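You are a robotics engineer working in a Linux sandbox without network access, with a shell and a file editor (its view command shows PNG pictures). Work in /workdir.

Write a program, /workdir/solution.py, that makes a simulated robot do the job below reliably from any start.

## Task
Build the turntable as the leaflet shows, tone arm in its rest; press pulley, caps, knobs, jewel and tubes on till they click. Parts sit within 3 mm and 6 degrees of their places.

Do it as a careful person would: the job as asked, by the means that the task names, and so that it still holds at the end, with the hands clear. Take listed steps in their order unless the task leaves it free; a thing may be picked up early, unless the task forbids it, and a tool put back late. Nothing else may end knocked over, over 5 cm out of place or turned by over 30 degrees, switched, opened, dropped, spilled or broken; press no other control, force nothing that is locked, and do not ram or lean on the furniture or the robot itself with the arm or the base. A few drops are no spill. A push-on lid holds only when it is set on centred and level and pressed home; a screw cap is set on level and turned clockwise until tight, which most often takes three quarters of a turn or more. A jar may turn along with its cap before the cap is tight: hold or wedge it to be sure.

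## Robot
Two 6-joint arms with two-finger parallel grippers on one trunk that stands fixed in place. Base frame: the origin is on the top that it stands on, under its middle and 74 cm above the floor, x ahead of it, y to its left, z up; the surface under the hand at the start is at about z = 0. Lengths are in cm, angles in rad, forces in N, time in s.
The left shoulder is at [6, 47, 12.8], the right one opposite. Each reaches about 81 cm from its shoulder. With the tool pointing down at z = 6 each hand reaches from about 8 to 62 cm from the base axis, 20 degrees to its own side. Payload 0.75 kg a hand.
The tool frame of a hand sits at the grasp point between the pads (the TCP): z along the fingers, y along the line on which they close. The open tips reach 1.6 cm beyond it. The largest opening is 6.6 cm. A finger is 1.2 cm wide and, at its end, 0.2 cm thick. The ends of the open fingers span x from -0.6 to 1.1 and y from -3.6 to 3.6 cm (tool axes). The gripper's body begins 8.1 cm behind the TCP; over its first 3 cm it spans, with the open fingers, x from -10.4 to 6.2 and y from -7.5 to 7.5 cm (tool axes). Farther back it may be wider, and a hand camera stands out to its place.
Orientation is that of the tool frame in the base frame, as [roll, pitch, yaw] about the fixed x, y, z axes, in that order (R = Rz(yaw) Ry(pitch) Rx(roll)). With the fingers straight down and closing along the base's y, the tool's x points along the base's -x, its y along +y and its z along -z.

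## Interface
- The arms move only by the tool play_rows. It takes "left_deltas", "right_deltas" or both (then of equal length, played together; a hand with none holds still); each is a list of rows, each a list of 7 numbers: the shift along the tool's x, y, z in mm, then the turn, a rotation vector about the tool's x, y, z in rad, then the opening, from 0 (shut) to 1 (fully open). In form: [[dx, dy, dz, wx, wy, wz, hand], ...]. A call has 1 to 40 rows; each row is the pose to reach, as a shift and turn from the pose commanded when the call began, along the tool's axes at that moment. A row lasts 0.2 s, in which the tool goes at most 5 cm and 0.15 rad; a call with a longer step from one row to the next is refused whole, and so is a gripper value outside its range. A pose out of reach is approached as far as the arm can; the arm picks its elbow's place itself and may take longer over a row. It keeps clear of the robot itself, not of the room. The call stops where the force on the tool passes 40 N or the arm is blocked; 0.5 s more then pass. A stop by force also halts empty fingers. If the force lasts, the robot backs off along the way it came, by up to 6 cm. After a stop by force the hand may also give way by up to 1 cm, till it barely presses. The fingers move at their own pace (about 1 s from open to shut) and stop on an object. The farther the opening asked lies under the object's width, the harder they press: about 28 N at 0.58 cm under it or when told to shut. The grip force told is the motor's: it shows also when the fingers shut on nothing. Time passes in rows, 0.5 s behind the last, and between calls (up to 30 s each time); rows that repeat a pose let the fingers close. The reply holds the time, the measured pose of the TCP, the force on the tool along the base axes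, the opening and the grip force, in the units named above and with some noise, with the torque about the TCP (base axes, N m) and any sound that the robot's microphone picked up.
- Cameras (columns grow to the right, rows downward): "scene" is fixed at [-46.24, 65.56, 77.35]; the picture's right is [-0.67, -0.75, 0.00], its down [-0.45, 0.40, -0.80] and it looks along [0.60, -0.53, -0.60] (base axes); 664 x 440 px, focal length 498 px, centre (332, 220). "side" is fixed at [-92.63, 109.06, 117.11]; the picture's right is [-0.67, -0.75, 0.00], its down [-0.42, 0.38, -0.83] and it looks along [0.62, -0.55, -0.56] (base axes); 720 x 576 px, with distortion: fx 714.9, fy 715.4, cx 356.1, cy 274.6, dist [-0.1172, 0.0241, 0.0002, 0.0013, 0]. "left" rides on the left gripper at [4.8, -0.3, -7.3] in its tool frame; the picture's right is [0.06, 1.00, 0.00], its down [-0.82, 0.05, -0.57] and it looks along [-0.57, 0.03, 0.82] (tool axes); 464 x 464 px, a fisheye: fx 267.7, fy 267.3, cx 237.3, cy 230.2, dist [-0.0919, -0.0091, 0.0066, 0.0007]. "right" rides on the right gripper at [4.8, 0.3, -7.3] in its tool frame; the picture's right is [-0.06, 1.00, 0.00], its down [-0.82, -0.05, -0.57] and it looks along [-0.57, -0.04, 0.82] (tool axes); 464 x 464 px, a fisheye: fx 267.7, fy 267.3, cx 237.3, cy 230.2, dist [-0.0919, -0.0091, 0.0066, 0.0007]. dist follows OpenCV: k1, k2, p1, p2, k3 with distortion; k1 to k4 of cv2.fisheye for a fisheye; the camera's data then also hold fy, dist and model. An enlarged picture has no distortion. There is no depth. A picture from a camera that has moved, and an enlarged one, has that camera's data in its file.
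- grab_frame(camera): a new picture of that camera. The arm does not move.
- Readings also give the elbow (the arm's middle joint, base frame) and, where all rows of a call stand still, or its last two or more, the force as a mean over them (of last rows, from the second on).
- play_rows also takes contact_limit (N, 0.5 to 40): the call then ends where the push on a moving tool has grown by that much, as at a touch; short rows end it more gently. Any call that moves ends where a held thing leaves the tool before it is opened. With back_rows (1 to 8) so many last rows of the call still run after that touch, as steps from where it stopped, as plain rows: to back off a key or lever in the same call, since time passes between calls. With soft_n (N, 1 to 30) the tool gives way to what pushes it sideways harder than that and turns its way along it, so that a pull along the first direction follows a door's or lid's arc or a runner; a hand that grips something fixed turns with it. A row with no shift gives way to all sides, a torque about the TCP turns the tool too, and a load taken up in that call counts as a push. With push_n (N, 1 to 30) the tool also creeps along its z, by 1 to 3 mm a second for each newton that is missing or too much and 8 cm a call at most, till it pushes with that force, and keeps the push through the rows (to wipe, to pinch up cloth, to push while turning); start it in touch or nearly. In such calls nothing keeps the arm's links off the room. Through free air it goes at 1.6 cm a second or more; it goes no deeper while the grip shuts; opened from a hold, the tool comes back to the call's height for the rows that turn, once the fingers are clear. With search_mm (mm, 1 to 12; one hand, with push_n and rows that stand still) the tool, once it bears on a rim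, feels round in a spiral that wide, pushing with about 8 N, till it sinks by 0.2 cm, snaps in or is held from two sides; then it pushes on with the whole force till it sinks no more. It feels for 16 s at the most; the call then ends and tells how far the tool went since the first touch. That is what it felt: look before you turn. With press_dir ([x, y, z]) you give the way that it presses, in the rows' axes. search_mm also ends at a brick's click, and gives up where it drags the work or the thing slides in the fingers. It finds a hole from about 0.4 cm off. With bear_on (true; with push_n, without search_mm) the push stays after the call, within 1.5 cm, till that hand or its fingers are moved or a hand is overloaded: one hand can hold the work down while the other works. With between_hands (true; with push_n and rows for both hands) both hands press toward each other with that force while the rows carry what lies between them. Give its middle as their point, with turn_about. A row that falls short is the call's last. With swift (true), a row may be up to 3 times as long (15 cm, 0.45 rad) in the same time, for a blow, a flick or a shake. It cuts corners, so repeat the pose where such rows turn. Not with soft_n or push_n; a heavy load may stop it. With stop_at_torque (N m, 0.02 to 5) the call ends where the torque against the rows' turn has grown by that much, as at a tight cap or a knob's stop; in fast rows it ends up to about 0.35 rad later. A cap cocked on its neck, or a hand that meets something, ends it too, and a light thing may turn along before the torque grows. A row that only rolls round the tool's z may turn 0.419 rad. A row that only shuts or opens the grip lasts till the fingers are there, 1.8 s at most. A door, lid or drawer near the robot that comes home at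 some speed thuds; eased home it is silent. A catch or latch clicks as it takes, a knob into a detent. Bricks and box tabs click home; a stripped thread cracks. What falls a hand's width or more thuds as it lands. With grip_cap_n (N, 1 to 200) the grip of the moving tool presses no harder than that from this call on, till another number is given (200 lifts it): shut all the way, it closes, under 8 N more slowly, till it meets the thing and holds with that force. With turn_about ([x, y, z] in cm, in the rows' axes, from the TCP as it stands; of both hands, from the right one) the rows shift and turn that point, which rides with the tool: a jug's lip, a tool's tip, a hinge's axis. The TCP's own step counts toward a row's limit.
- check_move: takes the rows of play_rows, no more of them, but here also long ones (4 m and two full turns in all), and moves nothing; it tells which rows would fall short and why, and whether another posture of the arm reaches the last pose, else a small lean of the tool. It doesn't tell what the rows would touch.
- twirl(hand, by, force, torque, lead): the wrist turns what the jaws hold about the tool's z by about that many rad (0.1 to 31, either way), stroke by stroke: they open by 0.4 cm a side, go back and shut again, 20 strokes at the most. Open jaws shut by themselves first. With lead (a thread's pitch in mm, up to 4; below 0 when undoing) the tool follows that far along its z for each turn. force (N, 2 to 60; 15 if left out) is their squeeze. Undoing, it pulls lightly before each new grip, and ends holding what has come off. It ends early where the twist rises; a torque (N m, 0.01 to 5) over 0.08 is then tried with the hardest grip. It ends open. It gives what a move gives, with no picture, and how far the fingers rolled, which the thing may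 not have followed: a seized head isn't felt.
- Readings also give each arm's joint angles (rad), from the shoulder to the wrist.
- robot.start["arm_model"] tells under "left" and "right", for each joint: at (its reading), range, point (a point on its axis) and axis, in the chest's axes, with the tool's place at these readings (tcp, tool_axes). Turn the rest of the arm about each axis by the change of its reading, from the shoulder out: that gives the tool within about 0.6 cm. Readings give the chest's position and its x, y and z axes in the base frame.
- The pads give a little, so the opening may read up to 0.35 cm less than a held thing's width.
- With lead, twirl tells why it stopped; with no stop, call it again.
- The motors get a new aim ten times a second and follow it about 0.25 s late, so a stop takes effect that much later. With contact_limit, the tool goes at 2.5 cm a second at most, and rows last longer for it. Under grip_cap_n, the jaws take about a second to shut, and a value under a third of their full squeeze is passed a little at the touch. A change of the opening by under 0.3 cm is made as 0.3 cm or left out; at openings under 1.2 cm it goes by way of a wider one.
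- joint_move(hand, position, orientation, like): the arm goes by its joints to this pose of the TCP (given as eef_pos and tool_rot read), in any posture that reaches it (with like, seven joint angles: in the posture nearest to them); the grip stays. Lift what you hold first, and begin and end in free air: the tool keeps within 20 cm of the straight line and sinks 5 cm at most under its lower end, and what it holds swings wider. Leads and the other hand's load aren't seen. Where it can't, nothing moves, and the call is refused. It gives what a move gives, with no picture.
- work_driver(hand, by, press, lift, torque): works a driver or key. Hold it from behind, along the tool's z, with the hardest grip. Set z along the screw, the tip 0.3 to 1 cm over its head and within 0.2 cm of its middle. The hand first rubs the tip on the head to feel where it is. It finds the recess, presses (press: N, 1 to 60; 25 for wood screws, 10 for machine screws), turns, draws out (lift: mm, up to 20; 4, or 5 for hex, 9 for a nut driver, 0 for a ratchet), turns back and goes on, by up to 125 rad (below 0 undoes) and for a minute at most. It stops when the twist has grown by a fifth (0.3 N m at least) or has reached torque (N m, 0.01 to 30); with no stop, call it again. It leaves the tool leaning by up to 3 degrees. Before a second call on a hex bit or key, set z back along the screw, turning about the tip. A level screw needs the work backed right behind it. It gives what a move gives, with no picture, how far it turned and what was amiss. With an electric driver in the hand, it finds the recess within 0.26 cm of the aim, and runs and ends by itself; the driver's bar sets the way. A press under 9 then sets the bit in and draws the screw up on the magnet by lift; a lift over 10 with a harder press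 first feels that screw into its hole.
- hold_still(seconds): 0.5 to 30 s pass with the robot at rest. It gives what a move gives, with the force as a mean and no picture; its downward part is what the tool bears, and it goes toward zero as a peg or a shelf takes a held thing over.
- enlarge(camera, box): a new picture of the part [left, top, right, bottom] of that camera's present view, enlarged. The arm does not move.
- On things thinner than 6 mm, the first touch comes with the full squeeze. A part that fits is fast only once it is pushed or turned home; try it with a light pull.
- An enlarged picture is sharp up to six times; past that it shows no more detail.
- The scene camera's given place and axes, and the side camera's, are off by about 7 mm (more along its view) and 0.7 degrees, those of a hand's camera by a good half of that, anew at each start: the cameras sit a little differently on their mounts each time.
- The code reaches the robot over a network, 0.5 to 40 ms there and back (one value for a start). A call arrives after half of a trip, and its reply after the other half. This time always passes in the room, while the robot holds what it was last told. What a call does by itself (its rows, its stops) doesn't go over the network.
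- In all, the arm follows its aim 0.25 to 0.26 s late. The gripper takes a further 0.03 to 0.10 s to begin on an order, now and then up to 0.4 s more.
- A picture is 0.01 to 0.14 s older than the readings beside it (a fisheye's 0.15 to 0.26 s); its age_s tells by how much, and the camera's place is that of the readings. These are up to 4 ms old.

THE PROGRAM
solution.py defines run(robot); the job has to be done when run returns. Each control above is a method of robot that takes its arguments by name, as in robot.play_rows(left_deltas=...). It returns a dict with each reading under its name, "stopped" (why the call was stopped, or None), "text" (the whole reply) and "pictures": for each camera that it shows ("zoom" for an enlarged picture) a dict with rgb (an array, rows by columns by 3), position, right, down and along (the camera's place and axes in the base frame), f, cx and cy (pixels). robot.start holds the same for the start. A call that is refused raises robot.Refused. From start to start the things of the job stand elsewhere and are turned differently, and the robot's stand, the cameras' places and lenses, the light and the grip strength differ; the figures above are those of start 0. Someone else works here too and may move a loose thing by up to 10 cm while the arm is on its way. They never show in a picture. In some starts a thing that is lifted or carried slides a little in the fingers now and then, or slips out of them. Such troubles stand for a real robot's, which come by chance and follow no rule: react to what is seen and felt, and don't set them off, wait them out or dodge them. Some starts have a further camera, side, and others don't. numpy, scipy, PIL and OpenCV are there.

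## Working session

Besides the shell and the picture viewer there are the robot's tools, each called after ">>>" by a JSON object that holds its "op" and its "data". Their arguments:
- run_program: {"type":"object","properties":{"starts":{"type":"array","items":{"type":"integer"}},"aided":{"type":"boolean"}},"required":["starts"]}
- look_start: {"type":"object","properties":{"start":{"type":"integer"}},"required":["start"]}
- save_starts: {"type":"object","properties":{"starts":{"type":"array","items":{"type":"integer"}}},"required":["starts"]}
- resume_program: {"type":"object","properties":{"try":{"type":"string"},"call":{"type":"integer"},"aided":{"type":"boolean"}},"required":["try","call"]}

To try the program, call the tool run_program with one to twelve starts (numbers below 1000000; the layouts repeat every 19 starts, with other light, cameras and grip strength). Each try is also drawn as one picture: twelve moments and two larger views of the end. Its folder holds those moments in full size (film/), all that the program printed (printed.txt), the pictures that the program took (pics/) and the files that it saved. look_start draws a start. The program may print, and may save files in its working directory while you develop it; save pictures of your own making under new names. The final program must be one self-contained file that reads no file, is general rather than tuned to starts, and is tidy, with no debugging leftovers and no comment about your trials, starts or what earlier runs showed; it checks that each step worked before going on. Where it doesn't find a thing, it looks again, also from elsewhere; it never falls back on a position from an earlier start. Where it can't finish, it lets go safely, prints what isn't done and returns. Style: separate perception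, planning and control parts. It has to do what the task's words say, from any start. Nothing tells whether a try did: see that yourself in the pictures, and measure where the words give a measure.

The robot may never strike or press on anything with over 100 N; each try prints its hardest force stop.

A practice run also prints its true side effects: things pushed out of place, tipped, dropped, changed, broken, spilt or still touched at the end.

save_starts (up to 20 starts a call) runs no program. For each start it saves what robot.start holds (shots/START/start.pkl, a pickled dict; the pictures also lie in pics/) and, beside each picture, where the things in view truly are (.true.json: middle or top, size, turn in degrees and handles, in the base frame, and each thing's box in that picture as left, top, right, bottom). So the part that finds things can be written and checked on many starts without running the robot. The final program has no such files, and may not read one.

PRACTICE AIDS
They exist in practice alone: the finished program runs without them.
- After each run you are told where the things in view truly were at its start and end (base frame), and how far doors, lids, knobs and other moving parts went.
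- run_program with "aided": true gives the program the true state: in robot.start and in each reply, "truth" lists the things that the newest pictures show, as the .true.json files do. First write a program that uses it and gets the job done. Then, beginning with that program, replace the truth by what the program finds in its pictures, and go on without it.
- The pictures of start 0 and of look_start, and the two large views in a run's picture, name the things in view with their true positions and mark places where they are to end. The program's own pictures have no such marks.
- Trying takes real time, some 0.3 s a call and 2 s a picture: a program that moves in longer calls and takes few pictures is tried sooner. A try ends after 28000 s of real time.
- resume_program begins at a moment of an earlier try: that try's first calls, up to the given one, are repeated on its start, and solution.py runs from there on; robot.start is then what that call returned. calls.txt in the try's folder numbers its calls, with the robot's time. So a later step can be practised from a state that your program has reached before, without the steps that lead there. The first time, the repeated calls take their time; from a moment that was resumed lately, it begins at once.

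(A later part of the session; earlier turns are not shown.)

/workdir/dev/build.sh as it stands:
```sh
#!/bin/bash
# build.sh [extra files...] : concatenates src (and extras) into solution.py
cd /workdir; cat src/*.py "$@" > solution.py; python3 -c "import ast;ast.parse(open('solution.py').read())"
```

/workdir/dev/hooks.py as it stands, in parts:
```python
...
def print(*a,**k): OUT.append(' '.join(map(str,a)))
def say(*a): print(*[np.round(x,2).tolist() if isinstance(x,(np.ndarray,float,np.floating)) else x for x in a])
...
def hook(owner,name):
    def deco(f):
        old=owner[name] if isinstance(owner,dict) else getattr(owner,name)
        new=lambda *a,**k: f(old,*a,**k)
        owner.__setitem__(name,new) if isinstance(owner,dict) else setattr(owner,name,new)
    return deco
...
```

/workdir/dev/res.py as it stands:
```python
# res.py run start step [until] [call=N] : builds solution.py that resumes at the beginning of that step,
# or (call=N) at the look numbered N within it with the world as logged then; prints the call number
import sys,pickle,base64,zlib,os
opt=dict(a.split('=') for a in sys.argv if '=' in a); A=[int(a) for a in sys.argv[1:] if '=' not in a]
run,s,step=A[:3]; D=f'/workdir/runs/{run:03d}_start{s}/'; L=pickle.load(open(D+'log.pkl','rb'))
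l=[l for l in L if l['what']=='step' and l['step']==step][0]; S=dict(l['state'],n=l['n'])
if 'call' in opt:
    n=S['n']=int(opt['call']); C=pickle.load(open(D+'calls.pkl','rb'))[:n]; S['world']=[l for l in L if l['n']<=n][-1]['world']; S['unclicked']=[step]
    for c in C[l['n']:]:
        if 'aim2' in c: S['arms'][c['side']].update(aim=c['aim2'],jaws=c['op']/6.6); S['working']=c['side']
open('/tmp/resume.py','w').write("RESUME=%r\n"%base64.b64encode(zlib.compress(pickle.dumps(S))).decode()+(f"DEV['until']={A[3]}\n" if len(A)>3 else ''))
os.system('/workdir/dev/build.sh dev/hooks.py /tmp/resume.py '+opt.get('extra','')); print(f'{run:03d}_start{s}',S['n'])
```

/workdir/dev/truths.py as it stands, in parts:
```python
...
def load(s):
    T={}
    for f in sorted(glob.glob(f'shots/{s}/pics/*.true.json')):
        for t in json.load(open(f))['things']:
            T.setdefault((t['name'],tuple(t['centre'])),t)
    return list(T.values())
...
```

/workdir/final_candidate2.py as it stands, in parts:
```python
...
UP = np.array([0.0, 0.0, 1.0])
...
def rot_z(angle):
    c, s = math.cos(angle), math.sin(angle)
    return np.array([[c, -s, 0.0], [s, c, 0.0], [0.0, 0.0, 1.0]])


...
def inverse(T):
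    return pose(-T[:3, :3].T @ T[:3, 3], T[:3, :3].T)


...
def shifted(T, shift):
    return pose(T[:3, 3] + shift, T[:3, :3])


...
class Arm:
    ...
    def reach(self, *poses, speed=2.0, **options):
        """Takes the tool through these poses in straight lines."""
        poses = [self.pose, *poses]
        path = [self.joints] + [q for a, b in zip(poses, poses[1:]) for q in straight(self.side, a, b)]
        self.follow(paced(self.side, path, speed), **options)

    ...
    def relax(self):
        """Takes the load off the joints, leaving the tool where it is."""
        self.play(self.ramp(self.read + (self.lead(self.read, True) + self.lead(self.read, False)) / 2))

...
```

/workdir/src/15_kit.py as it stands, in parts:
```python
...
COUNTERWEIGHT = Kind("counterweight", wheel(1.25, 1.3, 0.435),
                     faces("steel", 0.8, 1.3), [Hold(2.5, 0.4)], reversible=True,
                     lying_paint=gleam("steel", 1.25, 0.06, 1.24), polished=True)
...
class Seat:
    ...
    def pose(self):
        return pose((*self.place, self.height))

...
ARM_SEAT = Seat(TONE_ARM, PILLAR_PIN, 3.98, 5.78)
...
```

```bash
cd /workdir && cat > /tmp/mk.sh <<'E'
cat > /tmp/shove.py <<F
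@hook(Fitter,'press_home')
def _(old,self,arm,tool,point,pushes):
    if arm.load and arm.load.kind is COUNTERWEIGHT and not DEV.get('shoved'):
        DEV['shoved']=1
        arm.reach(shifted(tool,-0.4*UP),speed=0.3,free=False)
        sw=self.world.plinth@ARM_SEAT.pose; T=sw@pose(rotation=rot_z(math.radians($1)))@inverse(sw)@tool
        arm.reach(shifted(T,-0.4*UP),speed=0.3,free=False); arm.relax(); return False,np.zeros(3)
    return old(self,arm,tool,point,pushes)
@hook(Rig,'look')
def _(old,self,side):
    v=old(self,side); say('   true',len(CALLS),*[f"{t['name']} {np.round(t['centre'],1).tolist()} y{t.get('yaw',t.get('turn'))} t{t['tilt']}" for t in CALLS[-1].get('truth',[]) if t['name'] in('tone arm','arm pillar','counterweight')]); return v
F
python3 /workdir/dev/res.py $2 $3 19 extra=/tmp/shove.py
E
bash /tmp/mk.sh -7 54 115; python3 -c "
import pickle
C=pickle.load(open('runs/054_start115/calls.pkl','rb')); print([t for t in C[-2]['truth'] if 'tone' in t['name']])"
```

```text
054_start115 470
[{'name': 'tone arm', 'centre': [31.3, -8.5, 10.1], 'size': [2.2, 19.5, 3.1], 'yaw': -93.0, 'tilt': 0, 'foot_top_z': [8.6, 11.7]}]
```

>>> {"op": "resume_program", "data": {"try": "054_start115", "call": 470, "aided": true}}

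```text
start 115: the program ran to its end; ended at 7856 s after 1557 calls; force stops 0; side effects: none; picture: runs/055_start115/film.png
truly, at the start (base frame, cm): turntable plinth middle [31.6, -2.2, 5.5], turned -92.0 degrees; motor middle [23.4, 26.9, 2.3], turned -127.0 degrees; idler wheel middle [14.6, 2.2, 0.5], turned 172.0 degrees; thrust bearing middle [16.2, 26.1, 0.6], turned -74.0 degrees; drive drum middle [16.9, 35.8, 1.3], turned 58.0 degrees; platter middle [41.1, 33.9, 1.9], turned -103.0 degrees; counterweight middle [8.5, -15.9, 0.7], turned 97.0 degrees; arm rest middle [55.1, -29.8, 2.9], turned -40.0 degrees; arm pillar middle [35.4, -32.4, 2.9], turned 100.0 degrees; capacitor middle [9.5, -20.3, 1.9], turned 125.0 degrees; tone arm middle [24.5, -40.0, 1.6], turned -171.0 degrees; motor pulley middle [8.4, -34.3, 0.7], turned 110.0 degrees; idler cap middle [34.4, -51.9, 0.6], turned 56.0 degrees; spindle cap middle [60.2, -29.2, 0.7], turned -126.0 degrees; lamp jewel middle [44.7, -24.7, 0.7], turned 111.0 degrees; plain knob middle [41.3, -29.6, 0.9], turned 76.0 degrees
truly, at the end (base frame, cm): turntable plinth middle [31.6, -2.3, 5.5], turned -93.0 degrees; motor middle [32.7, 10.6, 4.5], turned -144.0 degrees; idler wheel middle [34.5, 8.8, 6.5], turned 170.0 degrees; thrust bearing middle [32.4, 4.7, 5.2], turned -92.0 degrees; drive drum middle [32.4, 4.7, 7.0], turned 25.0 degrees; platter middle [32.4, 4.7, 8.1], turned -151.0 degrees; counterweight middle [40.1, -8.9, 11.0], turned -173.0 degrees; arm rest middle [27.9, -8.3, 7.5], turned 87.0 degrees; arm pillar middle [36.8, -8.7, 7.5], turned 118.0 degrees; capacitor middle [40.3, -3.8, 6.5], turned 152.0 degrees; tone arm middle [31.3, -8.5, 10.1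], turned -93.0 degrees; motor pulley middle [32.7, 10.6, 6.5], turned 165.0 degrees; idler cap middle [34.5, 8.8, 7.5], turned 112.0 degrees; spindle cap middle [32.4, 4.7, 10.8], turned -144.0 degrees; lamp jewel middle [22.5, -3.7, 5.5], turned 168.0 degrees; plain knob middle [24.0, 13.0, 5.7], turned 135.0 degrees
The turntable is built.
```

```bash
cd /workdir && cut -c1-170 runs/055_start115/dev.txt
```

```text
   true 471 counterweight [8.5, -15.9, 0.7] y97.0 t0 arm pillar [36.8, -8.7, 7.5] y128.0 t0 tone arm [31.4, -8.4, 10.1] y-93.0 t0
   true 472 counterweight [8.5, -15.9, 0.7] y97.0 t0 arm pillar [36.8, -8.7, 7.5] y128.0 t0 tone arm [31.4, -8.4, 10.1] y-93.0 t0
19 counterweight call 472
 move  right 0 0 up seat [8.12, -15.67, 0.65] cost 1.05 cpu 0
   true 474 counterweight [8.5, -15.9, 0.7] y97.0 t0 arm pillar [36.8, -8.7, 7.5] y128.0 t0 tone arm [31.4, -8.4, 10.1] y-93.0 t0
 hover 0.71 [8.29, -16.08, 0.55]
   true 480 counterweight [40.3, -8.9, 13.2] y19.0 t1 arm pillar [36.8, -8.7, 7.5] y128.0 t0 tone arm [31.4, -8.4, 10.1] y-93.0 t0
 held 0.53 [-0.06, 0.0, 0.01] [0.0, 0.0, -0.0]
 down [0.01, -0.0, 1.92] [0.76, 0.07] [0.15, -0.05]
   true 493 counterweight [40.3, -9.4, 10.8] y16.0 t4 arm pillar [36.8, -8.7, 7.5] y126.0 t0 tone arm [31.5, -7.7, 10.6] y-100.0 t4
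   true 495 counterweight [40.3, -9.4, 10.8] y16.0 t4 arm pillar [36.8, -8.7, 7.5] y126.0 t0 tone arm [31.5, -7.7, 10.6] y-100.0 t4
   true 499 counterweight [40.3, -9.4, 10.8] y16.0 t4 arm pillar [36.8, -8.7, 7.5] y126.0 t0 tone arm [31.5, -7.7, 10.6] y-100.0 t4
   true 502 counterweight [40.3, -9.4, 10.8] y16.0 t4 arm pillar [36.8, -8.7, 7.5] y126.0 t0 tone arm [31.5, -7.7, 10.6] y-100.0 t4
 swing 3 [-5.72, 0.4, -7.99] cpu 3.73 call 503
The tone arm is out of its rest.
18 tone arm call 503
 move  right 90 0 up seat [31.37, -7.63, 10.62] cost 1.21 cpu 0
   true 507 counterweight [40.3, -9.4, 10.8] y16.0 t4 arm pillar [36.8, -8.7, 7.5] y126.0 t0 tone arm [31.5, -7.7, 10.6] y-100.0 t4
 hover 0.29 [31.21, -7.72, 10.9]
 hover 0.28 [31.15, -7.69, 10.99]
 hover 0.28 [31.15, -7.69, 11.11]
 hover 0.27 [31.07, -7.7, 10.92]
 hover 0.13 [31.06, -7.03, 10.83]
 hover 0.28 [31.15, -7.7, 11.0]
 hover 0.27 [31.18, -7.69, 11.2]
 hover 0.29 [31.21, -7.72, 10.91]
 hover 0.13 [31.25, -7.05, 10.46]
 hover 0.29 [31.23, -7.73, 10.85]
 hover 0.29 [31.22, -7.73, 10.85]
 hover 0.29 [31.22, -7.73, 10.88]
 hover 0.13 [31.66, -7.14, 10.78]
 hover 0.24 [31.84, -7.87, 10.9]
 hover 0.25 [31.83, -7.87, 10.86]
 hover 0.29 [31.23, -7.73, 10.81]
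 hover 0.13 [31.73, -7.16, 10.49]
   true 509 counterweight [40.3, -9.4, 10.8] y16.0 t4 arm pillar [36.8, -8.7, 7.5] y126.0 t0 tone arm [31.5, -7.7, 10.6] y-100.0 t4
  hint counterweight t90 [44.3, -9.4, 1.3]  e0.34 c0.98 g0.71=0.54 call 510
   true 512 counterweight [40.0, -9.5, 11.0] y15.0 t1 arm pillar [36.8, -8.7, 7.5] y126.0 t0 tone arm [31.4, -7.6, 10.1] y-102.0 t1
  verdict 1 counterweight t90 [43.4, -8.1, 1.3]  0.15 0.02 call 513
   true 515 counterweight [40.0, -9.6, 11.1] y17.0 t1 arm pillar [36.8, -8.7, 7.5] y126.0 t0 tone arm [31.5, -7.2, 10.0] y-106.0 t1
  hint tone arm t0 [29.5, -4.7, 6.3]  e0.34 c0.84 g0.47=0.48 call 519
  hint tone arm t0 [31.4, -5.1, 6.1]  e0.39 c0.82 g0.39=0.49 call 520
  hint tone arm t0 [33.7, -5.8, 6.2]  e0.38 c0.77 g0.40=0.48 call 521
   true 528 counterweight [40.0, -9.6, 11.1] y17.0 t1 arm pillar [36.8, -8.7, 7.5] y126.0 t0 tone arm [31.5, -7.2, 10.0] y-106.0 t1
  verdict 1 tone arm t0 [31.3, -5.3, 6.2]  0.47 0.02 call 529
   true 532 counterweight [40.0, -9.6, 11.1] y17.0 t1 arm pillar [36.8, -8.7, 7.5] y126.0 t0 tone arm [31.5, -7.2, 10.0] y-106.0 t1
  verdict 2 tone arm t0 [29.3, -4.7, 6.2]  0.29 0.0 call 533
   true 536 counterweight [40.0, -9.6, 11.1] y17.0 t1 arm pillar [36.8, -8.7, 7.5] y126.0 t0 tone arm [31.5, -7.2, 10.0] y-106.0 t1
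  verdict 3 tone arm t0 [29.3, -4.7, 6.2]  0.29 0.02 call 537
  verdict 3 tone arm t4 [30.5, -7.1, 8.7]  0.41 0.1 call 537
   true 539 counterweight [40.0, -9.6, 11.1] y17.0 t1 arm pillar [36.8, -8.7, 7.5] y126.0 t0 tone arm [31.5, -7.2, 10.0] y-106.0 t1
  verdict 4 tone arm t4 [30.5, -7.1, 8.7]  0.4 0.1 call 540
   true 543 counterweight [40.0, -9.6, 11.1] y17.0 t1 arm pillar [36.8, -8.7, 7.5] y126.0 t0 tone arm [31.5, -7.2, 10.0] y-106.0 t1
  verdict 5 tone arm t4 [30.5, -7.1, 8.7]  0.4 0.1 call 544
   true 546 counterweight [40.0, -9.6, 11.1] y17.0 t1 arm pillar [36.8, -8.7, 7.5] y126.0 t0 tone arm [31.5, -7.2, 10.0] y-106.0 t1
  verdict 1 tone arm t176 [30.3, -9.7, 5.4]  0.23 0.03 call 547
   true 549 counterweight [40.0, -9.6, 11.1] y17.0 t1 arm pillar [36.8, -8.7, 7.5] y126.0 t0 tone arm [31.5, -7.2, 10.0] y-106.0 t1
  verdict 1 tone arm t176 [33.1, -8.4, 5.4]  0.29 0.03 call 550
   true 552 counterweight [40.0, -9.6, 11.1] y17.0 t1 arm pillar [36.8, -8.7, 7.5] y126.0 t0 tone arm [31.5, -7.2, 10.0] y-106.0 t1
   true 558 counterweight [40.0, -9.6, 11.1] y17.0 t1 arm pillar [36.8, -8.7, 7.5] y126.0 t0 tone arm [31.5, -7.2, 10.0] y-106.0 t1
   true 564 counterweight [40.0, -9.6, 11.1] y17.0 t1 arm pillar [36.8, -8.7, 7.5] y126.0 t0 tone arm [31.5, -7.2, 10.0] y-106.0 t1
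   true 572 counterweight [40.0, -9.6, 11.1] y17.0 t1 arm pillar [36.8, -8.7, 7.5] y126.0 t0 tone arm [31.5, -7.2, 10.0] y-106.0 t1
 search search_tiles ['tone arm', 'counterweight'] -> ['tone arm', 'counterweight'] calls 60
   true 576 counterweight [40.0, -9.6, 11.1] y17.0 t1 arm pillar [36.8, -8.7, 7.5] y126.0 t0 tone arm [31.5, -7.2, 10.0] y-106.0 t1
   true 579 counterweight [40.0, -9.6, 11.1] y17.0 t1 arm pillar [36.8, -8.7, 7.5] y126.0 t0 tone arm [31.5, -7.2, 10.0] y-106.0 t1
   true 582 counterweight [40.0, -9.6, 11.1] y17.0 t1 arm pillar [36.8, -8.7, 7.5] y126.0 t0 tone arm [31.5, -7.2, 10.0] y-106.0 t1
  hint counterweight t90 [43.6, -14.9, 1.2]  e0.63 c0.83 g0.57=0.67 call 583
   true 585 counterweight [40.0, -9.6, 11.1] y17.0 t1 arm pillar [36.8, -8.7, 7.5] y126.0 t0 tone arm [31.5, -7.2, 10.0] y-106.0 t1
  verdict 1 counterweight t90 [42.2, -15.7, 1.2]  0.25 0.09 call 586
   true 589 counterweight [40.0, -9.6, 11.2] y7.0 t3 arm pillar [36.8, -8.7, 7.5] y124.0 t0 tone arm [31.5, -7.3, 9.9] y-105.0 t3
   true 592 counterweight [40.0, -9.6, 11.2] y7.0 t3 arm pillar [36.8, -8.7, 7.5] y124.0 t0 tone arm [31.5, -7.3, 9.9] y-105.0 t3
  hint counterweight t90 [44.0, -17.5, 1.2]  e0.49 c0.99 g0.79=0.67 call 593
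   true 596 counterweight [40.0, -9.6, 11.2] y7.0 t3 arm pillar [36.8, -8.7, 7.5] y124.0 t0 tone arm [31.5, -7.3, 9.9] y-105.0 t3
  verdict 1 counterweight t90 [42.4, -16.9, 1.2]  0.3 0.13 call 597
   true 599 counterweight [40.0, -9.6, 11.2] y7.0 t3 arm pillar [36.8, -8.7, 7.5] y124.0 t0 tone arm [31.5, -7.3, 9.9] y-105.0 t3
   true 602 counterweight [40.0, -9.6, 11.2] y7.0 t3 arm pillar [36.8, -8.7, 7.5] y124.0 t0 tone arm [31.5, -7.3, 9.9] y-105.0 t3
  hint counterweight t90 [44.9, -17.6, 1.3]  e0.41 c0.95 g0.55=0.56 call 603
   true 606 counterweight [40.0, -9.6, 11.2] y7.0 t3 arm pillar [36.8, -8.7, 7.5] y124.0 t0 tone arm [31.5, -7.3, 9.9] y-105.0 t3
  verdict 1 counterweight t90 [45.2, -16.0, 1.2]  0.16 0.04 call 607
   true 609 counterweight [40.0, -9.6, 11.2] y7.0 t3 arm pillar [36.8, -8.7, 7.5] y124.0 t0 tone arm [31.5, -7.3, 9.9] y-105.0 t3
   true 612 counterweight [40.0, -9.6, 11.2] y7.0 t3 arm pillar [36.8, -8.7, 7.5] y124.0 t0 tone arm [31.5, -7.3, 9.9] y-105.0 t3
  hint tone arm t90 [31.0, -8.0, 5.7]  e0.28 c0.64 g0.62=0.42 call 616
  hint tone arm t90 [30.2, -7.4, 5.6]  e0.29 c0.62 g0.70=0.44 call 617
  hint tone arm t90 [31.0, -8.2, 5.6]  e0.28 c0.65 g0.62=0.42 call 620
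   true 625 counterweight [40.0, -9.6, 11.2] y7.0 t3 arm pillar [36.8, -8.7, 7.5] y124.0 t0 tone arm [31.5, -7.3, 9.9] y-105.0 t3
  verdict 1 tone arm t0 [33.2, -11.3, 6.2]  0.41 0.01 call 626
   true 629 counterweight [40.0, -9.6, 11.2] y7.0 t3 arm pillar [36.8, -8.7, 7.5] y124.0 t0 tone arm [31.5, -7.3, 9.9] y-105.0 t3
  verdict 2 tone arm t133 [33.4, -11.4, 5.7]  0.29 0.03 call 630
   true 632 counterweight [40.0, -9.6, 11.2] y7.0 t3 arm pillar [36.8, -8.7, 7.5] y124.0 t0 tone arm [31.5, -7.3, 9.9] y-105.0 t3
  verdict 3 tone arm t176 [28.9, -8.7, 5.5]  0.26 0.02 call 633
  verdict 3 tone arm t0 [30.6, -7.1, 8.7]  0.46 0.2 call 633
   true 636 counterweight [40.0, -9.6, 11.2] y7.0 t3 arm pillar [36.8, -8.7, 7.5] y124.0 t0 tone arm [31.5, -7.3, 9.9] y-105.0 t3
  verdict 4 tone arm t0 [30.6, -7.1, 8.7]  0.46 0.18 call 637
   true 639 counterweight [40.0, -9.6, 11.2] y7.0 t3 arm pillar [36.8, -8.7, 7.5] y124.0 t0 tone arm [31.5, -7.3, 9.9] y-105.0 t3
  verdict 1 tone arm t133 [32.1, -11.3, 5.8]  0.43 0.02 call 640
   true 643 counterweight [40.0, -9.6, 11.2] y7.0 t3 arm pillar [36.8, -8.7, 7.5] y124.0 t0 tone arm [31.5, -7.3, 9.9] y-105.0 t3
  verdict 2 tone arm t176 [40.9, -5.6, 5.8]  0.28 0.04 call 644
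   true 646 counterweight [40.0, -9.6, 11.2] y7.0 t3 arm pillar [36.8, -8.7, 7.5] y124.0 t0 tone arm [31.5, -7.3, 9.9] y-105.0 t3
  verdict 3 tone arm t176 [40.9, -5.6, 5.8]  0.28 0.07 call 647
  verdict 3 tone arm t176 [40.9, -5.6, 5.8]  0.28 0.02 call 647
   true 649 counterweight [40.0, -9.6, 11.2] y7.0 t3 arm pillar [36.8, -8.7, 7.5] y124.0 t0 tone arm [31.5, -7.3, 9.9] y-105.0 t3
  verdict 1 tone arm t0 [30.8, -4.7, 6.1]  0.45 0.01 call 650
   true 653 counterweight [40.0, -9.6, 11.2] y7.0 t3 arm pillar [36.8, -8.7, 7.5] y124.0 t0 tone arm [31.5, -7.3, 9.9] y-105.0 t3
  verdict 2 tone arm t133 [32.2, -6.5, 5.7]  0.3 0.02 call 654
   true 656 counterweight [40.0, -9.6, 11.2] y7.0 t3 arm pillar [36.8, -8.7, 7.5] y124.0 t0 tone arm [31.5, -7.3, 9.9] y-105.0 t3
  verdict 3 tone arm t176 [35.3, -9.2, 5.4]  0.27 0.01 call 657
  verdict 3 tone arm t22 [30.8, -7.2, 9.9] TRUE3 0.32 0.04 call 657
 search search_tiles ['tone arm', 'counterweight'] -> ['counterweight'] calls 48
 search find_again ['tone arm', 'counterweight'] -> ['counterweight'] calls 150
 move  right 90 0 up seat [30.64, -7.06, 8.66] cost 1.31 cpu 420
   true 660 counterweight [40.0, -9.6, 11.2] y7.0 t3 arm pillar [36.8, -8.7, 7.5] y124.0 t0 tone arm [31.5, -7.3, 9.9] y-105.0 t3
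 hover 0.51 [31.64, -7.46, 8.94]
 hover 0.41 [30.36, -7.1, 8.87]
 move  right 90 0 up seat [31.64, -7.46, 8.94] cost 1.42 cpu 0
   true 662 counterweight [40.0, -9.6, 11.2] y7.0 t3 arm pillar [36.8, -8.7, 7.5] y124.0 t0 tone arm [31.5, -7.3, 9.9] y-105.0 t3
 hover 0.45 [31.51, -7.39, 9.18]
 hover 0.17 [31.04, -7.98, 8.9]
 hover 0.32 [31.04, -7.53, 8.99]
 hover 0.44 [31.08, -7.27, 9.03]
 hover 0.37 [30.95, -7.17, 8.97]
 hover 0.24 [31.35, -7.75, 8.89]
 hover 0.46 [31.47, -7.37, 9.24]
 hover 0.47 [31.47, -7.37, 9.26]
 hover 0.36 [31.56, -7.2, 8.88]
 hover 0.29 [31.71, -7.83, 8.77]
 hover 0.48 [31.82, -7.47, 9.35]
 hover 0.42 [31.64, -7.43, 9.15]
 hover 0.36 [31.57, -7.2, 8.83]
 hover 0.25 [32.02, -7.93, 8.97]
 hover 0.48 [31.9, -7.48, 9.26]
 hover 0.36 [31.8, -7.29, 8.53]
 hover 0.18 [32.16, -6.86, 8.93]
   true 667 counterweight [39.5, -8.8, 14.7] y21.0 t1 arm pillar [36.9, -8.7, 7.5] y123.0 t0 tone arm [30.7, -8.5, 13.7] y-92.0 t1
 held 0.23 [0.2, 0.0, 0.32] [-0.0, 12.0, -0.0]
 down [-0.07, 0.0, 2.06] [1.5, 0.82] [0.32, -0.66]
   true 677 counterweight [39.6, -8.7, 15.0] y20.0 t1 arm pillar [36.8, -8.7, 7.5] y123.0 t0 tone arm [30.8, -8.4, 14.0] y-92.0 t1
 held 0.24 [0.2, -0.01, 0.32] [-0.0, 12.0, 0.0]
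 down [0.02, 0.05, 2.19] [1.43, 0.72, 0.09] [0.23, -0.48]
tone arm: the right hand does not hold the part; trying again
   true 687 counterweight [36.2, -11.5, 5.3] y-94.0 t180 arm pillar [36.8, -8.7, 7.5] y119.0 t0 tone arm [31.1, -9.1, 9.1] y-74.0 t67
   true 689 counterweight [36.2, -11.5, 5.3] y-94.0 t180 arm pillar [36.8, -8.7, 7.5] y119.0 t0 tone arm [31.1, -9.1, 9.1] y-74.0 t67
   true 702 counterweight [36.2, -11.5, 5.3] y-94.0 t180 arm pillar [36.8, -8.7, 7.5] y119.0 t0 tone arm [31.1, -9.1, 9.1] y-74.0 t67
   true 708 counterweight [36.2, -11.5, 5.3] y-94.0 t180 arm pillar [36.8, -8.7, 7.5] y119.0 t0 tone arm [31.1, -9.1, 9.1] y-74.0 t67
   true 713 counterweight [36.2, -11.5, 5.3] y-94.0 t180 arm pillar [36.8, -8.7, 7.5] y119.0 t0 tone arm [31.1, -9.1, 9.1] y-74.0 t67
   true 717 counterweight [36.2, -11.5, 5.3] y-94.0 t180 arm pillar [36.8, -8.7, 7.5] y119.0 t0 tone arm [31.1, -9.1, 9.1] y-74.0 t67
   true 722 counterweight [36.2, -11.5, 5.3] y-94.0 t180 arm pillar [36.8, -8.7, 7.5] y119.0 t0 tone arm [31.1, -9.1, 9.1] y-74.0 t67
 search search_tiles ['tone arm', 'counterweight'] -> ['tone arm', 'counterweight'] calls 36
   true 725 counterweight [36.2, -11.5, 5.3] y-94.0 t180 arm pillar [36.8, -8.7, 7.5] y119.0 t0 tone arm [31.1, -9.1, 9.1] y-74.0 t67
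   true 728 counterweight [36.2, -11.5, 5.3] y-94.0 t180 arm pillar [36.8, -8.7, 7.5] y119.0 t0 tone arm [31.1, -9.1, 9.1] y-74.0 t67
   true 731 counterweight [36.2, -11.5, 5.3] y-94.0 t180 arm pillar [36.8, -8.7, 7.5] y119.0 t0 tone arm [31.1, -9.1, 9.1] y-74.0 t67
   true 733 counterweight [36.2, -11.5, 5.3] y-94.0 t180 arm pillar [36.8, -8.7, 7.5] y119.0 t0 tone arm [31.1, -9.1, 9.1] y-74.0 t67
   true 736 counterweight [36.2, -11.5, 5.3] y-94.0 t180 arm pillar [36.8, -8.7, 7.5] y119.0 t0 tone arm [31.1, -9.1, 9.1] y-74.0 t67
   true 739 counterweight [36.2, -11.5, 5.3] y-94.0 t180 arm pillar [36.8, -8.7, 7.5] y119.0 t0 tone arm [31.1, -9.1, 9.1] y-74.0 t67
   true 742 counterweight [36.2, -11.5, 5.3] y-94.0 t180 arm pillar [36.8, -8.7, 7.5] y119.0 t0 tone arm [31.1, -9.1, 9.1] y-74.0 t67
   true 745 counterweight [36.2, -11.5, 5.3] y-94.0 t180 arm pillar [36.8, -8.7, 7.5] y119.0 t0 tone arm [31.1, -9.1, 9.1] y-74.0 t67
   true 748 counterweight [36.2, -11.5, 5.3] y-94.0 t180 arm pillar [36.8, -8.7, 7.5] y119.0 t0 tone arm [31.1, -9.1, 9.1] y-74.0 t67
  hint tone arm t133 [30.9, -7.2, 5.7]  e0.22 c0.97 g0.43=0.39 call 753
   true 761 counterweight [36.2, -11.5, 5.3] y-94.0 t180 arm pillar [36.8, -8.7, 7.5] y119.0 t0 tone arm [31.1, -9.1, 9.1] y-74.0 t67
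  verdict 1 tone arm t90 [31.6, -7.5, 5.7]  0.45 0.01 call 762
   true 765 counterweight [36.2, -11.5, 5.3] y-94.0 t180 arm pillar [36.8, -8.7, 7.5] y119.0 t0 tone arm [31.1, -9.1, 9.1] y-74.0 t67
  verdict 2 tone arm t0 [30.8, -7.5, 6.2]  0.32 0.0 call 766
   true 769 counterweight [36.2, -11.5, 5.3] y-94.0 t180 arm pillar [36.8, -8.7, 7.5] y119.0 t0 tone arm [31.1, -9.1, 9.1] y-74.0 t67
  verdict 3 tone arm t0 [30.8, -7.5, 6.2]  0.3 0.0 call 770
  verdict 3 tone arm t84 [30.7, -8.8, 8.8] TRUE67 0.36 0.05 call 770
   true 773 counterweight [36.2, -11.5, 5.3] y-94.0 t180 arm pillar [36.8, -8.7, 7.5] y119.0 t0 tone arm [31.1, -9.1, 9.1] y-74.0 t67
   true 780 counterweight [36.2, -11.5, 5.3] y-94.0 t180 arm pillar [36.8, -8.7, 7.5] y119.0 t0 tone arm [31.1, -9.1, 9.1] y-74.0 t67
   true 786 counterweight [36.2, -11.5, 5.3] y-94.0 t180 arm pillar [36.8, -8.7, 7.5] y119.0 t0 tone arm [31.1, -9.1, 9.1] y-74.0 t67
   true 791 counterweight [36.2, -11.5, 5.3] y-94.0 t180 arm pillar [36.8, -8.7, 7.5] y119.0 t0 tone arm [31.1, -9.1, 9.1] y-74.0 t67
   true 800 counterweight [36.2, -11.5, 5.3] y-94.0 t180 arm pillar [36.8, -8.7, 7.5] y119.0 t0 tone arm [31.1, -9.1, 9.1] y-74.0 t67
   true 806 counterweight [36.2, -11.5, 5.3] y-94.0 t180 arm pillar [36.8, -8.7, 7.5] y119.0 t0 tone arm [31.1, -9.1, 9.1] y-74.0 t67
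 search search_tiles ['tone arm', 'counterweight'] -> ['tone arm', 'counterweight'] calls 62
   true 810 counterweight [36.2, -11.5, 5.3] y-94.0 t180 arm pillar [36.8, -8.7, 7.5] y119.0 t0 tone arm [31.1, -9.1, 9.1] y-74.0 t67
   true 813 counterweight [36.2, -11.5, 5.3] y-94.0 t180 arm pillar [36.8, -8.7, 7.5] y119.0 t0 tone arm [31.1, -9.1, 9.1] y-74.0 t67
< truncated lines 174-574 >
....5] y117.0 t0 tone arm [31.3, -8.4, 10.1] y-94.0 t0
 search search_tiles ['tone arm', 'counterweight'] -> ['tone arm', 'counterweight'] calls 64
   true 1712 counterweight [40.1, -8.9, 11.0] y-172.0 t180 arm pillar [36.8, -8.7, 7.5] y117.0 t0 tone arm [31.3, -8.4, 10.1] y-94.0 t0
   true 1715 counterweight [40.1, -8.9, 11.0] y-172.0 t180 arm pillar [36.8, -8.7, 7.5] y117.0 t0 tone arm [31.3, -8.4, 10.1] y-94.0 t0
   true 1718 counterweight [40.1, -8.9, 11.0] y-172.0 t180 arm pillar [36.8, -8.7, 7.5] y117.0 t0 tone arm [31.3, -8.4, 10.1] y-94.0 t0
  hint idler wheel t0 [43.8, -13.1, 0.4]  e0.47 c0.14 g0.97=0.37 call 1719
   true 1722 counterweight [40.1, -8.9, 11.0] y-172.0 t180 arm pillar [36.8, -8.7, 7.5] y117.0 t0 tone arm [31.3, -8.4, 10.1] y-94.0 t0
   true 1725 counterweight [40.1, -8.9, 11.0] y-172.0 t180 arm pillar [36.8, -8.7, 7.5] y117.0 t0 tone arm [31.3, -8.4, 10.1] y-94.0 t0
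   true 1728 counterweight [40.1, -8.9, 11.0] y-172.0 t180 arm pillar [36.8, -8.7, 7.5] y117.0 t0 tone arm [31.3, -8.4, 10.1] y-94.0 t0
   true 1731 counterweight [40.1, -8.9, 11.0] y-172.0 t180 arm pillar [36.8, -8.7, 7.5] y117.0 t0 tone arm [31.3, -8.4, 10.1] y-94.0 t0
   true 1734 counterweight [40.1, -8.9, 11.0] y-172.0 t180 arm pillar [36.8, -8.7, 7.5] y117.0 t0 tone arm [31.3, -8.4, 10.1] y-94.0 t0
   true 1737 counterweight [40.1, -8.9, 11.0] y-172.0 t180 arm pillar [36.8, -8.7, 7.5] y117.0 t0 tone arm [31.3, -8.4, 10.1] y-94.0 t0
  hint tone arm t0 [32.5, -9.7, 6.1]  e0.32 c0.80 g0.61=0.48 call 1742
  hint tone arm t0 [32.1, -9.7, 6.1]  e0.33 c0.76 g0.62=0.48 call 1745
  hint tone arm t90 [33.3, -9.6, 5.7]  e0.27 c0.46 g0.66=0.38 call 1746
   true 1750 counterweight [40.1, -8.9, 11.0] y-172.0 t180 arm pillar [36.8, -8.7, 7.5] y117.0 t0 tone arm [31.3, -8.4, 10.1] y-94.0 t0
  verdict 1 tone arm t0 [31.0, -12.2, 6.2]  0.46 0.02 call 1751
   true 1754 counterweight [40.1, -8.9, 11.0] y-172.0 t180 arm pillar [36.8, -8.7, 7.5] y117.0 t0 tone arm [31.3, -8.4, 10.1] y-94.0 t0
  verdict 2 tone arm t90 [30.6, -12.5, 5.9]  0.26 0.0 call 1755
   true 1757 counterweight [40.1, -8.9, 11.0] y-172.0 t180 arm pillar [36.8, -8.7, 7.5] y117.0 t0 tone arm [31.3, -8.4, 10.1] y-94.0 t0
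  verdict 3 tone arm t90 [30.6, -12.5, 5.9]  0.2 0.0 call 1758
  verdict 3 tone arm t9 [29.3, -7.9, 7.4]  0.23 0.01 call 1758
   true 1760 counterweight [40.1, -8.9, 11.0] y-172.0 t180 arm pillar [36.8, -8.7, 7.5] y117.0 t0 tone arm [31.3, -8.4, 10.1] y-94.0 t0
  verdict 1 tone arm t90 [31.9, -5.7, 6.0]  0.47 0.03 call 1761
   true 1764 counterweight [40.1, -8.9, 11.0] y-172.0 t180 arm pillar [36.8, -8.7, 7.5] y117.0 t0 tone arm [31.3, -8.4, 10.1] y-94.0 t0
  verdict 2 tone arm t90 [31.9, -5.7, 6.0]  0.29 0.01 call 1765
   true 1767 counterweight [40.1, -8.9, 11.0] y-172.0 t180 arm pillar [36.8, -8.7, 7.5] y117.0 t0 tone arm [31.3, -8.4, 10.1] y-94.0 t0
  verdict 3 tone arm t90 [29.6, -9.6, 5.7]  0.27 0.03 call 1768
  verdict 3 tone arm t4 [31.0, -9.0, 8.2]  0.38 0.1 call 1768
   true 1771 counterweight [40.1, -8.9, 11.0] y-172.0 t180 arm pillar [36.8, -8.7, 7.5] y117.0 t0 tone arm [31.3, -8.4, 10.1] y-94.0 t0
  verdict 4 tone arm t4 [31.0, -9.0, 8.2]  0.39 0.07 call 1772
   true 1774 counterweight [40.1, -8.9, 11.0] y-172.0 t180 arm pillar [36.8, -8.7, 7.5] y117.0 t0 tone arm [31.3, -8.4, 10.1] y-94.0 t0
  verdict 5 tone arm t4 [31.0, -9.0, 8.2]  0.36 0.08 call 1775
   true 1777 counterweight [40.1, -8.9, 11.0] y-172.0 t180 arm pillar [36.8, -8.7, 7.5] y117.0 t0 tone arm [31.3, -8.4, 10.1] y-94.0 t0
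  verdict 1 tone arm t90 [30.5, -5.5, 5.8]  0.48 0.03 call 1778
   true 1781 counterweight [40.1, -8.9, 11.0] y-172.0 t180 arm pillar [36.8, -8.7, 7.5] y117.0 t0 tone arm [31.3, -8.4, 10.1] y-94.0 t0
  verdict 2 tone arm t90 [30.5, -5.5, 5.8]  0.29 0.0 call 1782
   true 1785 counterweight [40.1, -8.9, 11.0] y-172.0 t180 arm pillar [36.8, -8.7, 7.5] y117.0 t0 tone arm [31.3, -8.4, 10.1] y-94.0 t0
  verdict 3 tone arm t90 [30.5, -5.5, 5.8]  0.25 0.01 call 1786
  verdict 3 tone arm t90 [30.5, -5.5, 5.8]  0.25 0.0 call 1786
   true 1789 counterweight [40.1, -8.9, 11.0] y-172.0 t180 arm pillar [36.8, -8.7, 7.5] y117.0 t0 tone arm [31.3, -8.4, 10.1] y-94.0 t0
   true 1796 counterweight [40.1, -8.9, 11.0] y-172.0 t180 arm pillar [36.8, -8.7, 7.5] y117.0 t0 tone arm [31.3, -8.4, 10.1] y-94.0 t0
   true 1803 counterweight [40.1, -8.9, 11.0] y-172.0 t180 arm pillar [36.8, -8.7, 7.5] y117.0 t0 tone arm [31.3, -8.4, 10.1] y-94.0 t0
   true 1813 counterweight [40.1, -8.9, 11.0] y-172.0 t180 arm pillar [36.8, -8.7, 7.5] y117.0 t0 tone arm [31.3, -8.4, 10.1] y-94.0 t0
   true 1819 counterweight [40.1, -8.9, 11.0] y-172.0 t180 arm pillar [36.8, -8.7, 7.5] y117.0 t0 tone arm [31.3, -8.4, 10.1] y-94.0 t0
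 search search_tiles ['tone arm', 'counterweight'] -> ['tone arm', 'counterweight'] calls 86
   true 1822 counterweight [40.1, -8.9, 11.0] y-172.0 t180 arm pillar [36.8, -8.7, 7.5] y117.0 t0 tone arm [31.3, -8.4, 10.1] y-94.0 t0
  hint counterweight t90 [44.4, -11.7, 1.2]  e0.53 c0.39 g0.56=0.49 call 1823
   true 1826 counterweight [40.1, -8.9, 11.0] y-172.0 t180 arm pillar [36.8, -8.7, 7.5] y117.0 t0 tone arm [31.3, -8.4, 10.1] y-94.0 t0
  verdict 1 counterweight t90 [43.2, -11.1, 1.3]  0.14 0.02 call 1827
   true 1830 counterweight [40.1, -8.9, 11.0] y-172.0 t180 arm pillar [36.8, -8.7, 7.5] y117.0 t0 tone arm [31.3, -8.4, 10.1] y-94.0 t0
   true 1833 counterweight [40.1, -8.9, 11.0] y-172.0 t180 arm pillar [36.8, -8.7, 7.5] y117.0 t0 tone arm [31.3, -8.4, 10.1] y-94.0 t0
   true 1836 counterweight [40.1, -8.9, 11.0] y-172.0 t180 arm pillar [36.8, -8.7, 7.5] y117.0 t0 tone arm [31.3, -8.4, 10.1] y-94.0 t0
  hint counterweight t90 [44.2, -9.5, 1.2]  e0.36 c0.78 g0.72=0.52 call 1837
   true 1839 counterweight [40.6, -8.9, 10.6] y-173.0 t172 arm pillar [37.0, -8.7, 7.6] y117.0 t4 tone arm [31.8, -8.3, 11.1] y-94.0 t8
  verdict 1 counterweight t90 [43.4, -8.1, 1.3]  0.13 0.04 call 1840
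   true 1843 counterweight [40.2, -9.0, 11.0] y-173.0 t180 arm pillar [36.8, -8.7, 7.5] y116.0 t0 tone arm [31.3, -8.3, 10.1] y-94.0 t0
   true 1847 counterweight [40.2, -9.0, 11.0] y-173.0 t180 arm pillar [36.8, -8.7, 7.5] y116.0 t0 tone arm [31.3, -8.3, 10.1] y-94.0 t0
  hint counterweight t90 [47.7, -3.6, 1.2]  e0.47 c0.91 g0.57=0.60 call 1848
   true 1850 counterweight [40.2, -9.0, 11.0] y-173.0 t180 arm pillar [36.8, -8.7, 7.5] y116.0 t0 tone arm [31.3, -8.3, 10.1] y-94.0 t0
  verdict 1 counterweight t90 [46.5, -2.6, 1.2]  0.06 0.02 call 1851
   true 1854 counterweight [40.2, -9.0, 11.0] y-173.0 t180 arm pillar [36.8, -8.7, 7.5] y116.0 t0 tone arm [31.3, -8.3, 10.1] y-94.0 t0
   true 1857 counterweight [40.2, -9.0, 11.0] y-173.0 t180 arm pillar [36.8, -8.7, 7.5] y116.0 t0 tone arm [31.3, -8.3, 10.1] y-94.0 t0
   true 1860 counterweight [40.2, -9.0, 11.0] y-173.0 t180 arm pillar [36.8, -8.7, 7.5] y116.0 t0 tone arm [31.3, -8.3, 10.1] y-94.0 t0
   true 1862 counterweight [40.2, -9.0, 11.0] y-173.0 t180 arm pillar [36.8, -8.7, 7.5] y116.0 t0 tone arm [31.3, -8.3, 10.1] y-94.0 t0
   true 1865 counterweight [40.2, -9.0, 11.0] y-173.0 t180 arm pillar [36.8, -8.7, 7.5] y116.0 t0 tone arm [31.3, -8.3, 10.1] y-94.0 t0
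  hint counterweight t90 [45.7, -5.2, 1.3]  e0.49 c0.97 g0.56=0.62 call 1866
   true 1868 counterweight [40.2, -9.0, 11.0] y-173.0 t180 arm pillar [36.8, -8.7, 7.5] y116.0 t0 tone arm [31.3, -8.3, 10.1] y-94.0 t0
  verdict 1 counterweight t90 [43.7, -5.1, 1.2]  0.19 0.07 call 1869
   true 1872 counterweight [40.2, -9.0, 11.0] y-173.0 t180 arm pillar [36.8, -8.7, 7.5] y116.0 t0 tone arm [31.3, -8.3, 10.1] y-94.0 t0
   true 1875 counterweight [40.2, -9.0, 11.0] y-173.0 t180 arm pillar [36.8, -8.7, 7.5] y116.0 t0 tone arm [31.3, -8.3, 10.1] y-94.0 t0
   true 1878 counterweight [40.2, -9.0, 11.0] y-173.0 t180 arm pillar [36.8, -8.7, 7.5] y116.0 t0 tone arm [31.3, -8.3, 10.1] y-94.0 t0
   true 1881 counterweight [40.2, -9.0, 11.0] y-173.0 t180 arm pillar [36.8, -8.7, 7.5] y116.0 t0 tone arm [31.3, -8.3, 10.1] y-94.0 t0
  hint counterweight t90 [46.9, -4.8, 1.2]  e0.52 c0.97 g0.52=0.62 call 1882
   true 1884 counterweight [40.2, -9.0, 11.0] y-173.0 t180 arm pillar [36.8, -8.7, 7.5] y116.0 t0 tone arm [31.3, -8.3, 10.1] y-94.0 t0
  verdict 1 counterweight t90 [45.3, -5.0, 1.3]  0.07 0.01 call 1885
   true 1888 counterweight [40.2, -9.0, 11.0] y-173.0 t180 arm pillar [36.8, -8.7, 7.5] y116.0 t0 tone arm [31.3, -8.3, 10.1] y-94.0 t0
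   true 1891 counterweight [40.2, -9.0, 11.0] y-173.0 t180 arm pillar [36.8, -8.7, 7.5] y116.0 t0 tone arm [31.3, -8.3, 10.1] y-94.0 t0
   true 1904 counterweight [40.2, -9.0, 11.0] y-173.0 t180 arm pillar [36.8, -8.7, 7.5] y116.0 t0 tone arm [31.3, -8.3, 10.1] y-94.0 t0
   true 1910 counterweight [40.2, -9.0, 11.0] y-173.0 t180 arm pillar [36.8, -8.7, 7.5] y116.0 t0 tone arm [31.3, -8.3, 10.1] y-94.0 t0
   true 1917 counterweight [40.2, -9.0, 11.0] y-173.0 t180 arm pillar [36.8, -8.7, 7.5] y116.0 t0 tone arm [31.3, -8.3, 10.1] y-94.0 t0
   true 1926 counterweight [40.2, -9.0, 11.0] y-173.0 t180 arm pillar [36.8, -8.7, 7.5] y116.0 t0 tone arm [31.3, -8.3, 10.1] y-94.0 t0
   true 1932 counterweight [40.2, -9.0, 11.0] y-173.0 t180 arm pillar [36.8, -8.7, 7.5] y116.0 t0 tone arm [31.3, -8.3, 10.1] y-94.0 t0
 search search_tiles ['tone arm', 'counterweight'] -> ['tone arm', 'counterweight'] calls 45
   true 1936 counterweight [40.2, -9.0, 11.0] y-173.0 t180 arm pillar [36.8, -8.7, 7.5] y116.0 t0 tone arm [31.3, -8.3, 10.1] y-94.0 t0
  hint thrust bearing t0 [44.0, -8.5, 0.6]  e0.27 c0.66 g0.39=0.38 call 1937
   true 1939 counterweight [40.2, -9.0, 11.0] y-173.0 t180 arm pillar [36.8, -8.7, 7.5] y116.0 t0 tone arm [31.3, -8.3, 10.1] y-94.0 t0
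  hint tone arm t25 [30.1, -8.0, 9.8] TRUE0 e0.41 c0.78 g0.53=0.53 call 1943
  hint tone arm t125 [31.5, -6.5, 5.6]  e0.35 c0.67 g0.39=0.43 call 1944
  hint tone arm t14 [34.1, -7.1, 6.8]  e0.36 c0.74 g0.48=0.47 call 1945
  hint tone arm t18 [28.5, -8.2, 10.5]  e0.31 c0.73 g0.64=0.46 call 1947
   true 1952 counterweight [40.2, -9.0, 11.0] y-173.0 t180 arm pillar [36.8, -8.7, 7.5] y116.0 t0 tone arm [31.3, -8.3, 10.1] y-94.0 t0
  verdict 1 tone arm t90 [30.5, -6.1, 5.6]  0.46 0.02 call 1953
   true 1956 counterweight [40.2, -9.0, 11.0] y-173.0 t180 arm pillar [36.8, -8.7, 7.5] y116.0 t0 tone arm [31.3, -8.3, 10.1] y-94.0 t0
  verdict 2 tone arm t90 [30.5, -6.1, 5.6]  0.28 0.0 call 1957
   true 1959 counterweight [40.2, -9.0, 11.0] y-173.0 t180 arm pillar [36.8, -8.7, 7.5] y116.0 t0 tone arm [31.3, -8.3, 10.1] y-94.0 t0
  verdict 3 tone arm t176 [26.5, -9.9, 5.4]  0.31 0.02 call 1960
  verdict 3 tone arm t0 [30.4, -8.8, 8.7]  0.47 0.12 call 1960
   true 1962 counterweight [40.2, -9.0, 11.0] y-173.0 t180 arm pillar [36.8, -8.7, 7.5] y116.0 t0 tone arm [31.3, -8.3, 10.1] y-94.0 t0
  verdict 1 tone arm t176 [37.5, -9.8, 5.5]  0.15 0.08 call 1963
   true 1965 counterweight [40.2, -9.0, 11.0] y-173.0 t180 arm pillar [36.8, -8.7, 7.5] y116.0 t0 tone arm [31.3, -8.3, 10.1] y-94.0 t0
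  verdict 1 tone arm t0 [31.9, -10.1, 8.1]  0.45 0.02 call 1966
   true 1969 counterweight [40.2, -9.0, 11.0] y-173.0 t180 arm pillar [36.8, -8.7, 7.5] y116.0 t0 tone arm [31.3, -8.3, 10.1] y-94.0 t0
  verdict 2 tone arm t0 [31.2, -6.4, 8.0]  0.32 0.01 call 1970
   true 1972 counterweight [40.2, -9.0, 11.0] y-173.0 t180 arm pillar [36.8, -8.7, 7.5] y116.0 t0 tone arm [31.3, -8.3, 10.1] y-94.0 t0
  verdict 3 tone arm t0 [31.9, -8.2, 7.9]  0.4 0.02 call 1973
  verdict 3 tone arm t0 [31.9, -8.2, 7.9]  0.4 0.02 call 1973
   true 1976 counterweight [40.2, -9.0, 11.0] y-173.0 t180 arm pillar [36.8, -8.7, 7.5] y116.0 t0 tone arm [31.3, -8.3, 10.1] y-94.0 t0
  verdict 4 tone arm t0 [31.8, -8.6, 8.0]  0.44 0.05 call 1977
   true 1980 counterweight [40.2, -9.0, 11.0] y-173.0 t180 arm pillar [36.8, -8.7, 7.5] y116.0 t0 tone arm [31.3, -8.3, 10.1] y-94.0 t0
  verdict 5 tone arm t0 [31.8, -8.6, 8.0]  0.44 0.05 call 1981
   true 1983 counterweight [40.2, -9.0, 11.0] y-173.0 t180 arm pillar [36.8, -8.7, 7.5] y116.0 t0 tone arm [31.3, -8.3, 10.1] y-94.0 t0
  verdict 1 tone arm t0 [31.7, -6.4, 6.2]  0.46 0.01 call 1984
   true 1987 counterweight [40.2, -9.0, 11.0] y-173.0 t180 arm pillar [36.8, -8.7, 7.5] y116.0 t0 tone arm [31.3, -8.3, 10.1] y-94.0 t0
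  verdict 2 tone arm t0 [31.7, -6.4, 6.2]  0.27 0.01 call 1988
   true 1991 counterweight [40.2, -9.0, 11.0] y-173.0 t180 arm pillar [36.8, -8.7, 7.5] y116.0 t0 tone arm [31.3, -8.3, 10.1] y-94.0 t0
  verdict 3 tone arm t0 [31.7, -6.4, 6.2]  0.27 0.02 call 1992
  verdict 3 tone arm t11 [30.5, -8.3, 7.5]  0.35 0.08 call 1992
 search search_tiles ['tone arm', 'counterweight'] -> ['counterweight'] calls 55
 search find_again ['tone arm', 'counterweight'] -> ['counterweight'] calls 353
 move  right 90 0 up relay [30.36, -8.81, 8.66] cost 2.72 cpu 1085
   true 1994 counterweight [40.2, -9.0, 11.0] y-173.0 t180 arm pillar [36.8, -8.7, 7.5] y116.0 t0 tone arm [31.3, -8.3, 10.1] y-94.0 t0
 hover 0.51 [31.09, -8.42, 9.29]
 hover 0.33 [30.63, -8.6, 8.33]
 move  right 90 0 up seat [31.09, -8.42, 9.29] cost 1.43 cpu 0
   true 1996 counterweight [40.2, -9.0, 11.0] y-173.0 t180 arm pillar [36.8, -8.7, 7.5] y116.0 t0 tone arm [31.3, -8.3, 10.1] y-94.0 t0
 hover 0.46 [31.44, -8.41, 9.52]
 hover 0.17 [30.69, -9.04, 9.38]
 hover 0.43 [30.65, -8.37, 9.32]
 hover 0.43 [30.64, -8.37, 9.34]
 hover 0.3 [30.39, -8.03, 9.3]
 hover 0.23 [30.59, -8.7, 9.24]
 hover 0.44 [30.68, -8.38, 9.26]
 hover 0.43 [30.66, -8.37, 9.3]
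 hover 0.31 [30.76, -8.06, 9.35]
 hover 0.34 [31.37, -8.71, 9.2]
 hover 0.43 [31.27, -8.42, 9.33]
 hover 0.45 [31.25, -8.42, 9.45]
 hover 0.34 [31.35, -8.12, 9.29]
 hover 0.34 [31.4, -8.72, 9.18]
 hover 0.45 [31.46, -8.42, 9.42]
 hover 0.45 [31.45, -8.42, 9.4]
 hover 0.34 [31.41, -8.13, 9.12]
   true 2003 counterweight [39.7, -8.9, 14.4] y-172.0 t179 arm pillar [36.8, -8.7, 7.5] y116.0 t0 tone arm [30.9, -8.5, 13.6] y-92.0 t1
 held 0.24 [-0.0, 0.01, -0.02] [-0.0, -0.0, 1.0]
 down [0.03, -0.03, 2.14] [1.36, 0.31, 0.14] [0.14, 0.01]
 press 1,0,3 (14,1,14)  1,1,4 (16,-16,-19)  5,5,0 (18,-12,-20)  
   true 2013 counterweight [40.1, -8.9, 11.0] y-173.0 t180 arm pillar [36.8, -8.7, 7.5] y118.0 t0 tone arm [31.3, -8.5, 10.1] y-93.0 t0
 after 0.45 0.1 [-0.01, -0.02, -0.06] [1.0, -0.0, 0.0]
   true 2015 counterweight [40.1, -8.9, 11.0] y-173.0 t180 arm pillar [36.8, -8.7, 7.5] y118.0 t0 tone arm [31.3, -8.5, 10.1] y-93.0 t0
   true 2019 counterweight [40.1, -8.9, 11.0] y-173.0 t180 arm pillar [36.8, -8.7, 7.5] y118.0 t0 tone arm [31.3, -8.5, 10.1] y-93.0 t0
   true 2022 counterweight [40.1, -8.9, 11.0] y-173.0 t180 arm pillar [36.8, -8.7, 7.5] y118.0 t0 tone arm [31.3, -8.5, 10.1] y-93.0 t0
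 swing 3 [0.0, 0.0, 0.0] cpu 3.54 call 2023
   true 2025 counterweight [40.1, -8.9, 11.0] y-173.0 t180 arm pillar [36.8, -8.7, 7.5] y118.0 t0 tone arm [31.3, -8.5, 10.1] y-93.0 t0
 after 0.51 0.06 [-0.08, -0.04, 0.23] [-1.0, -2.0, -0.0]
rss MB 791
The turntable is built.
```

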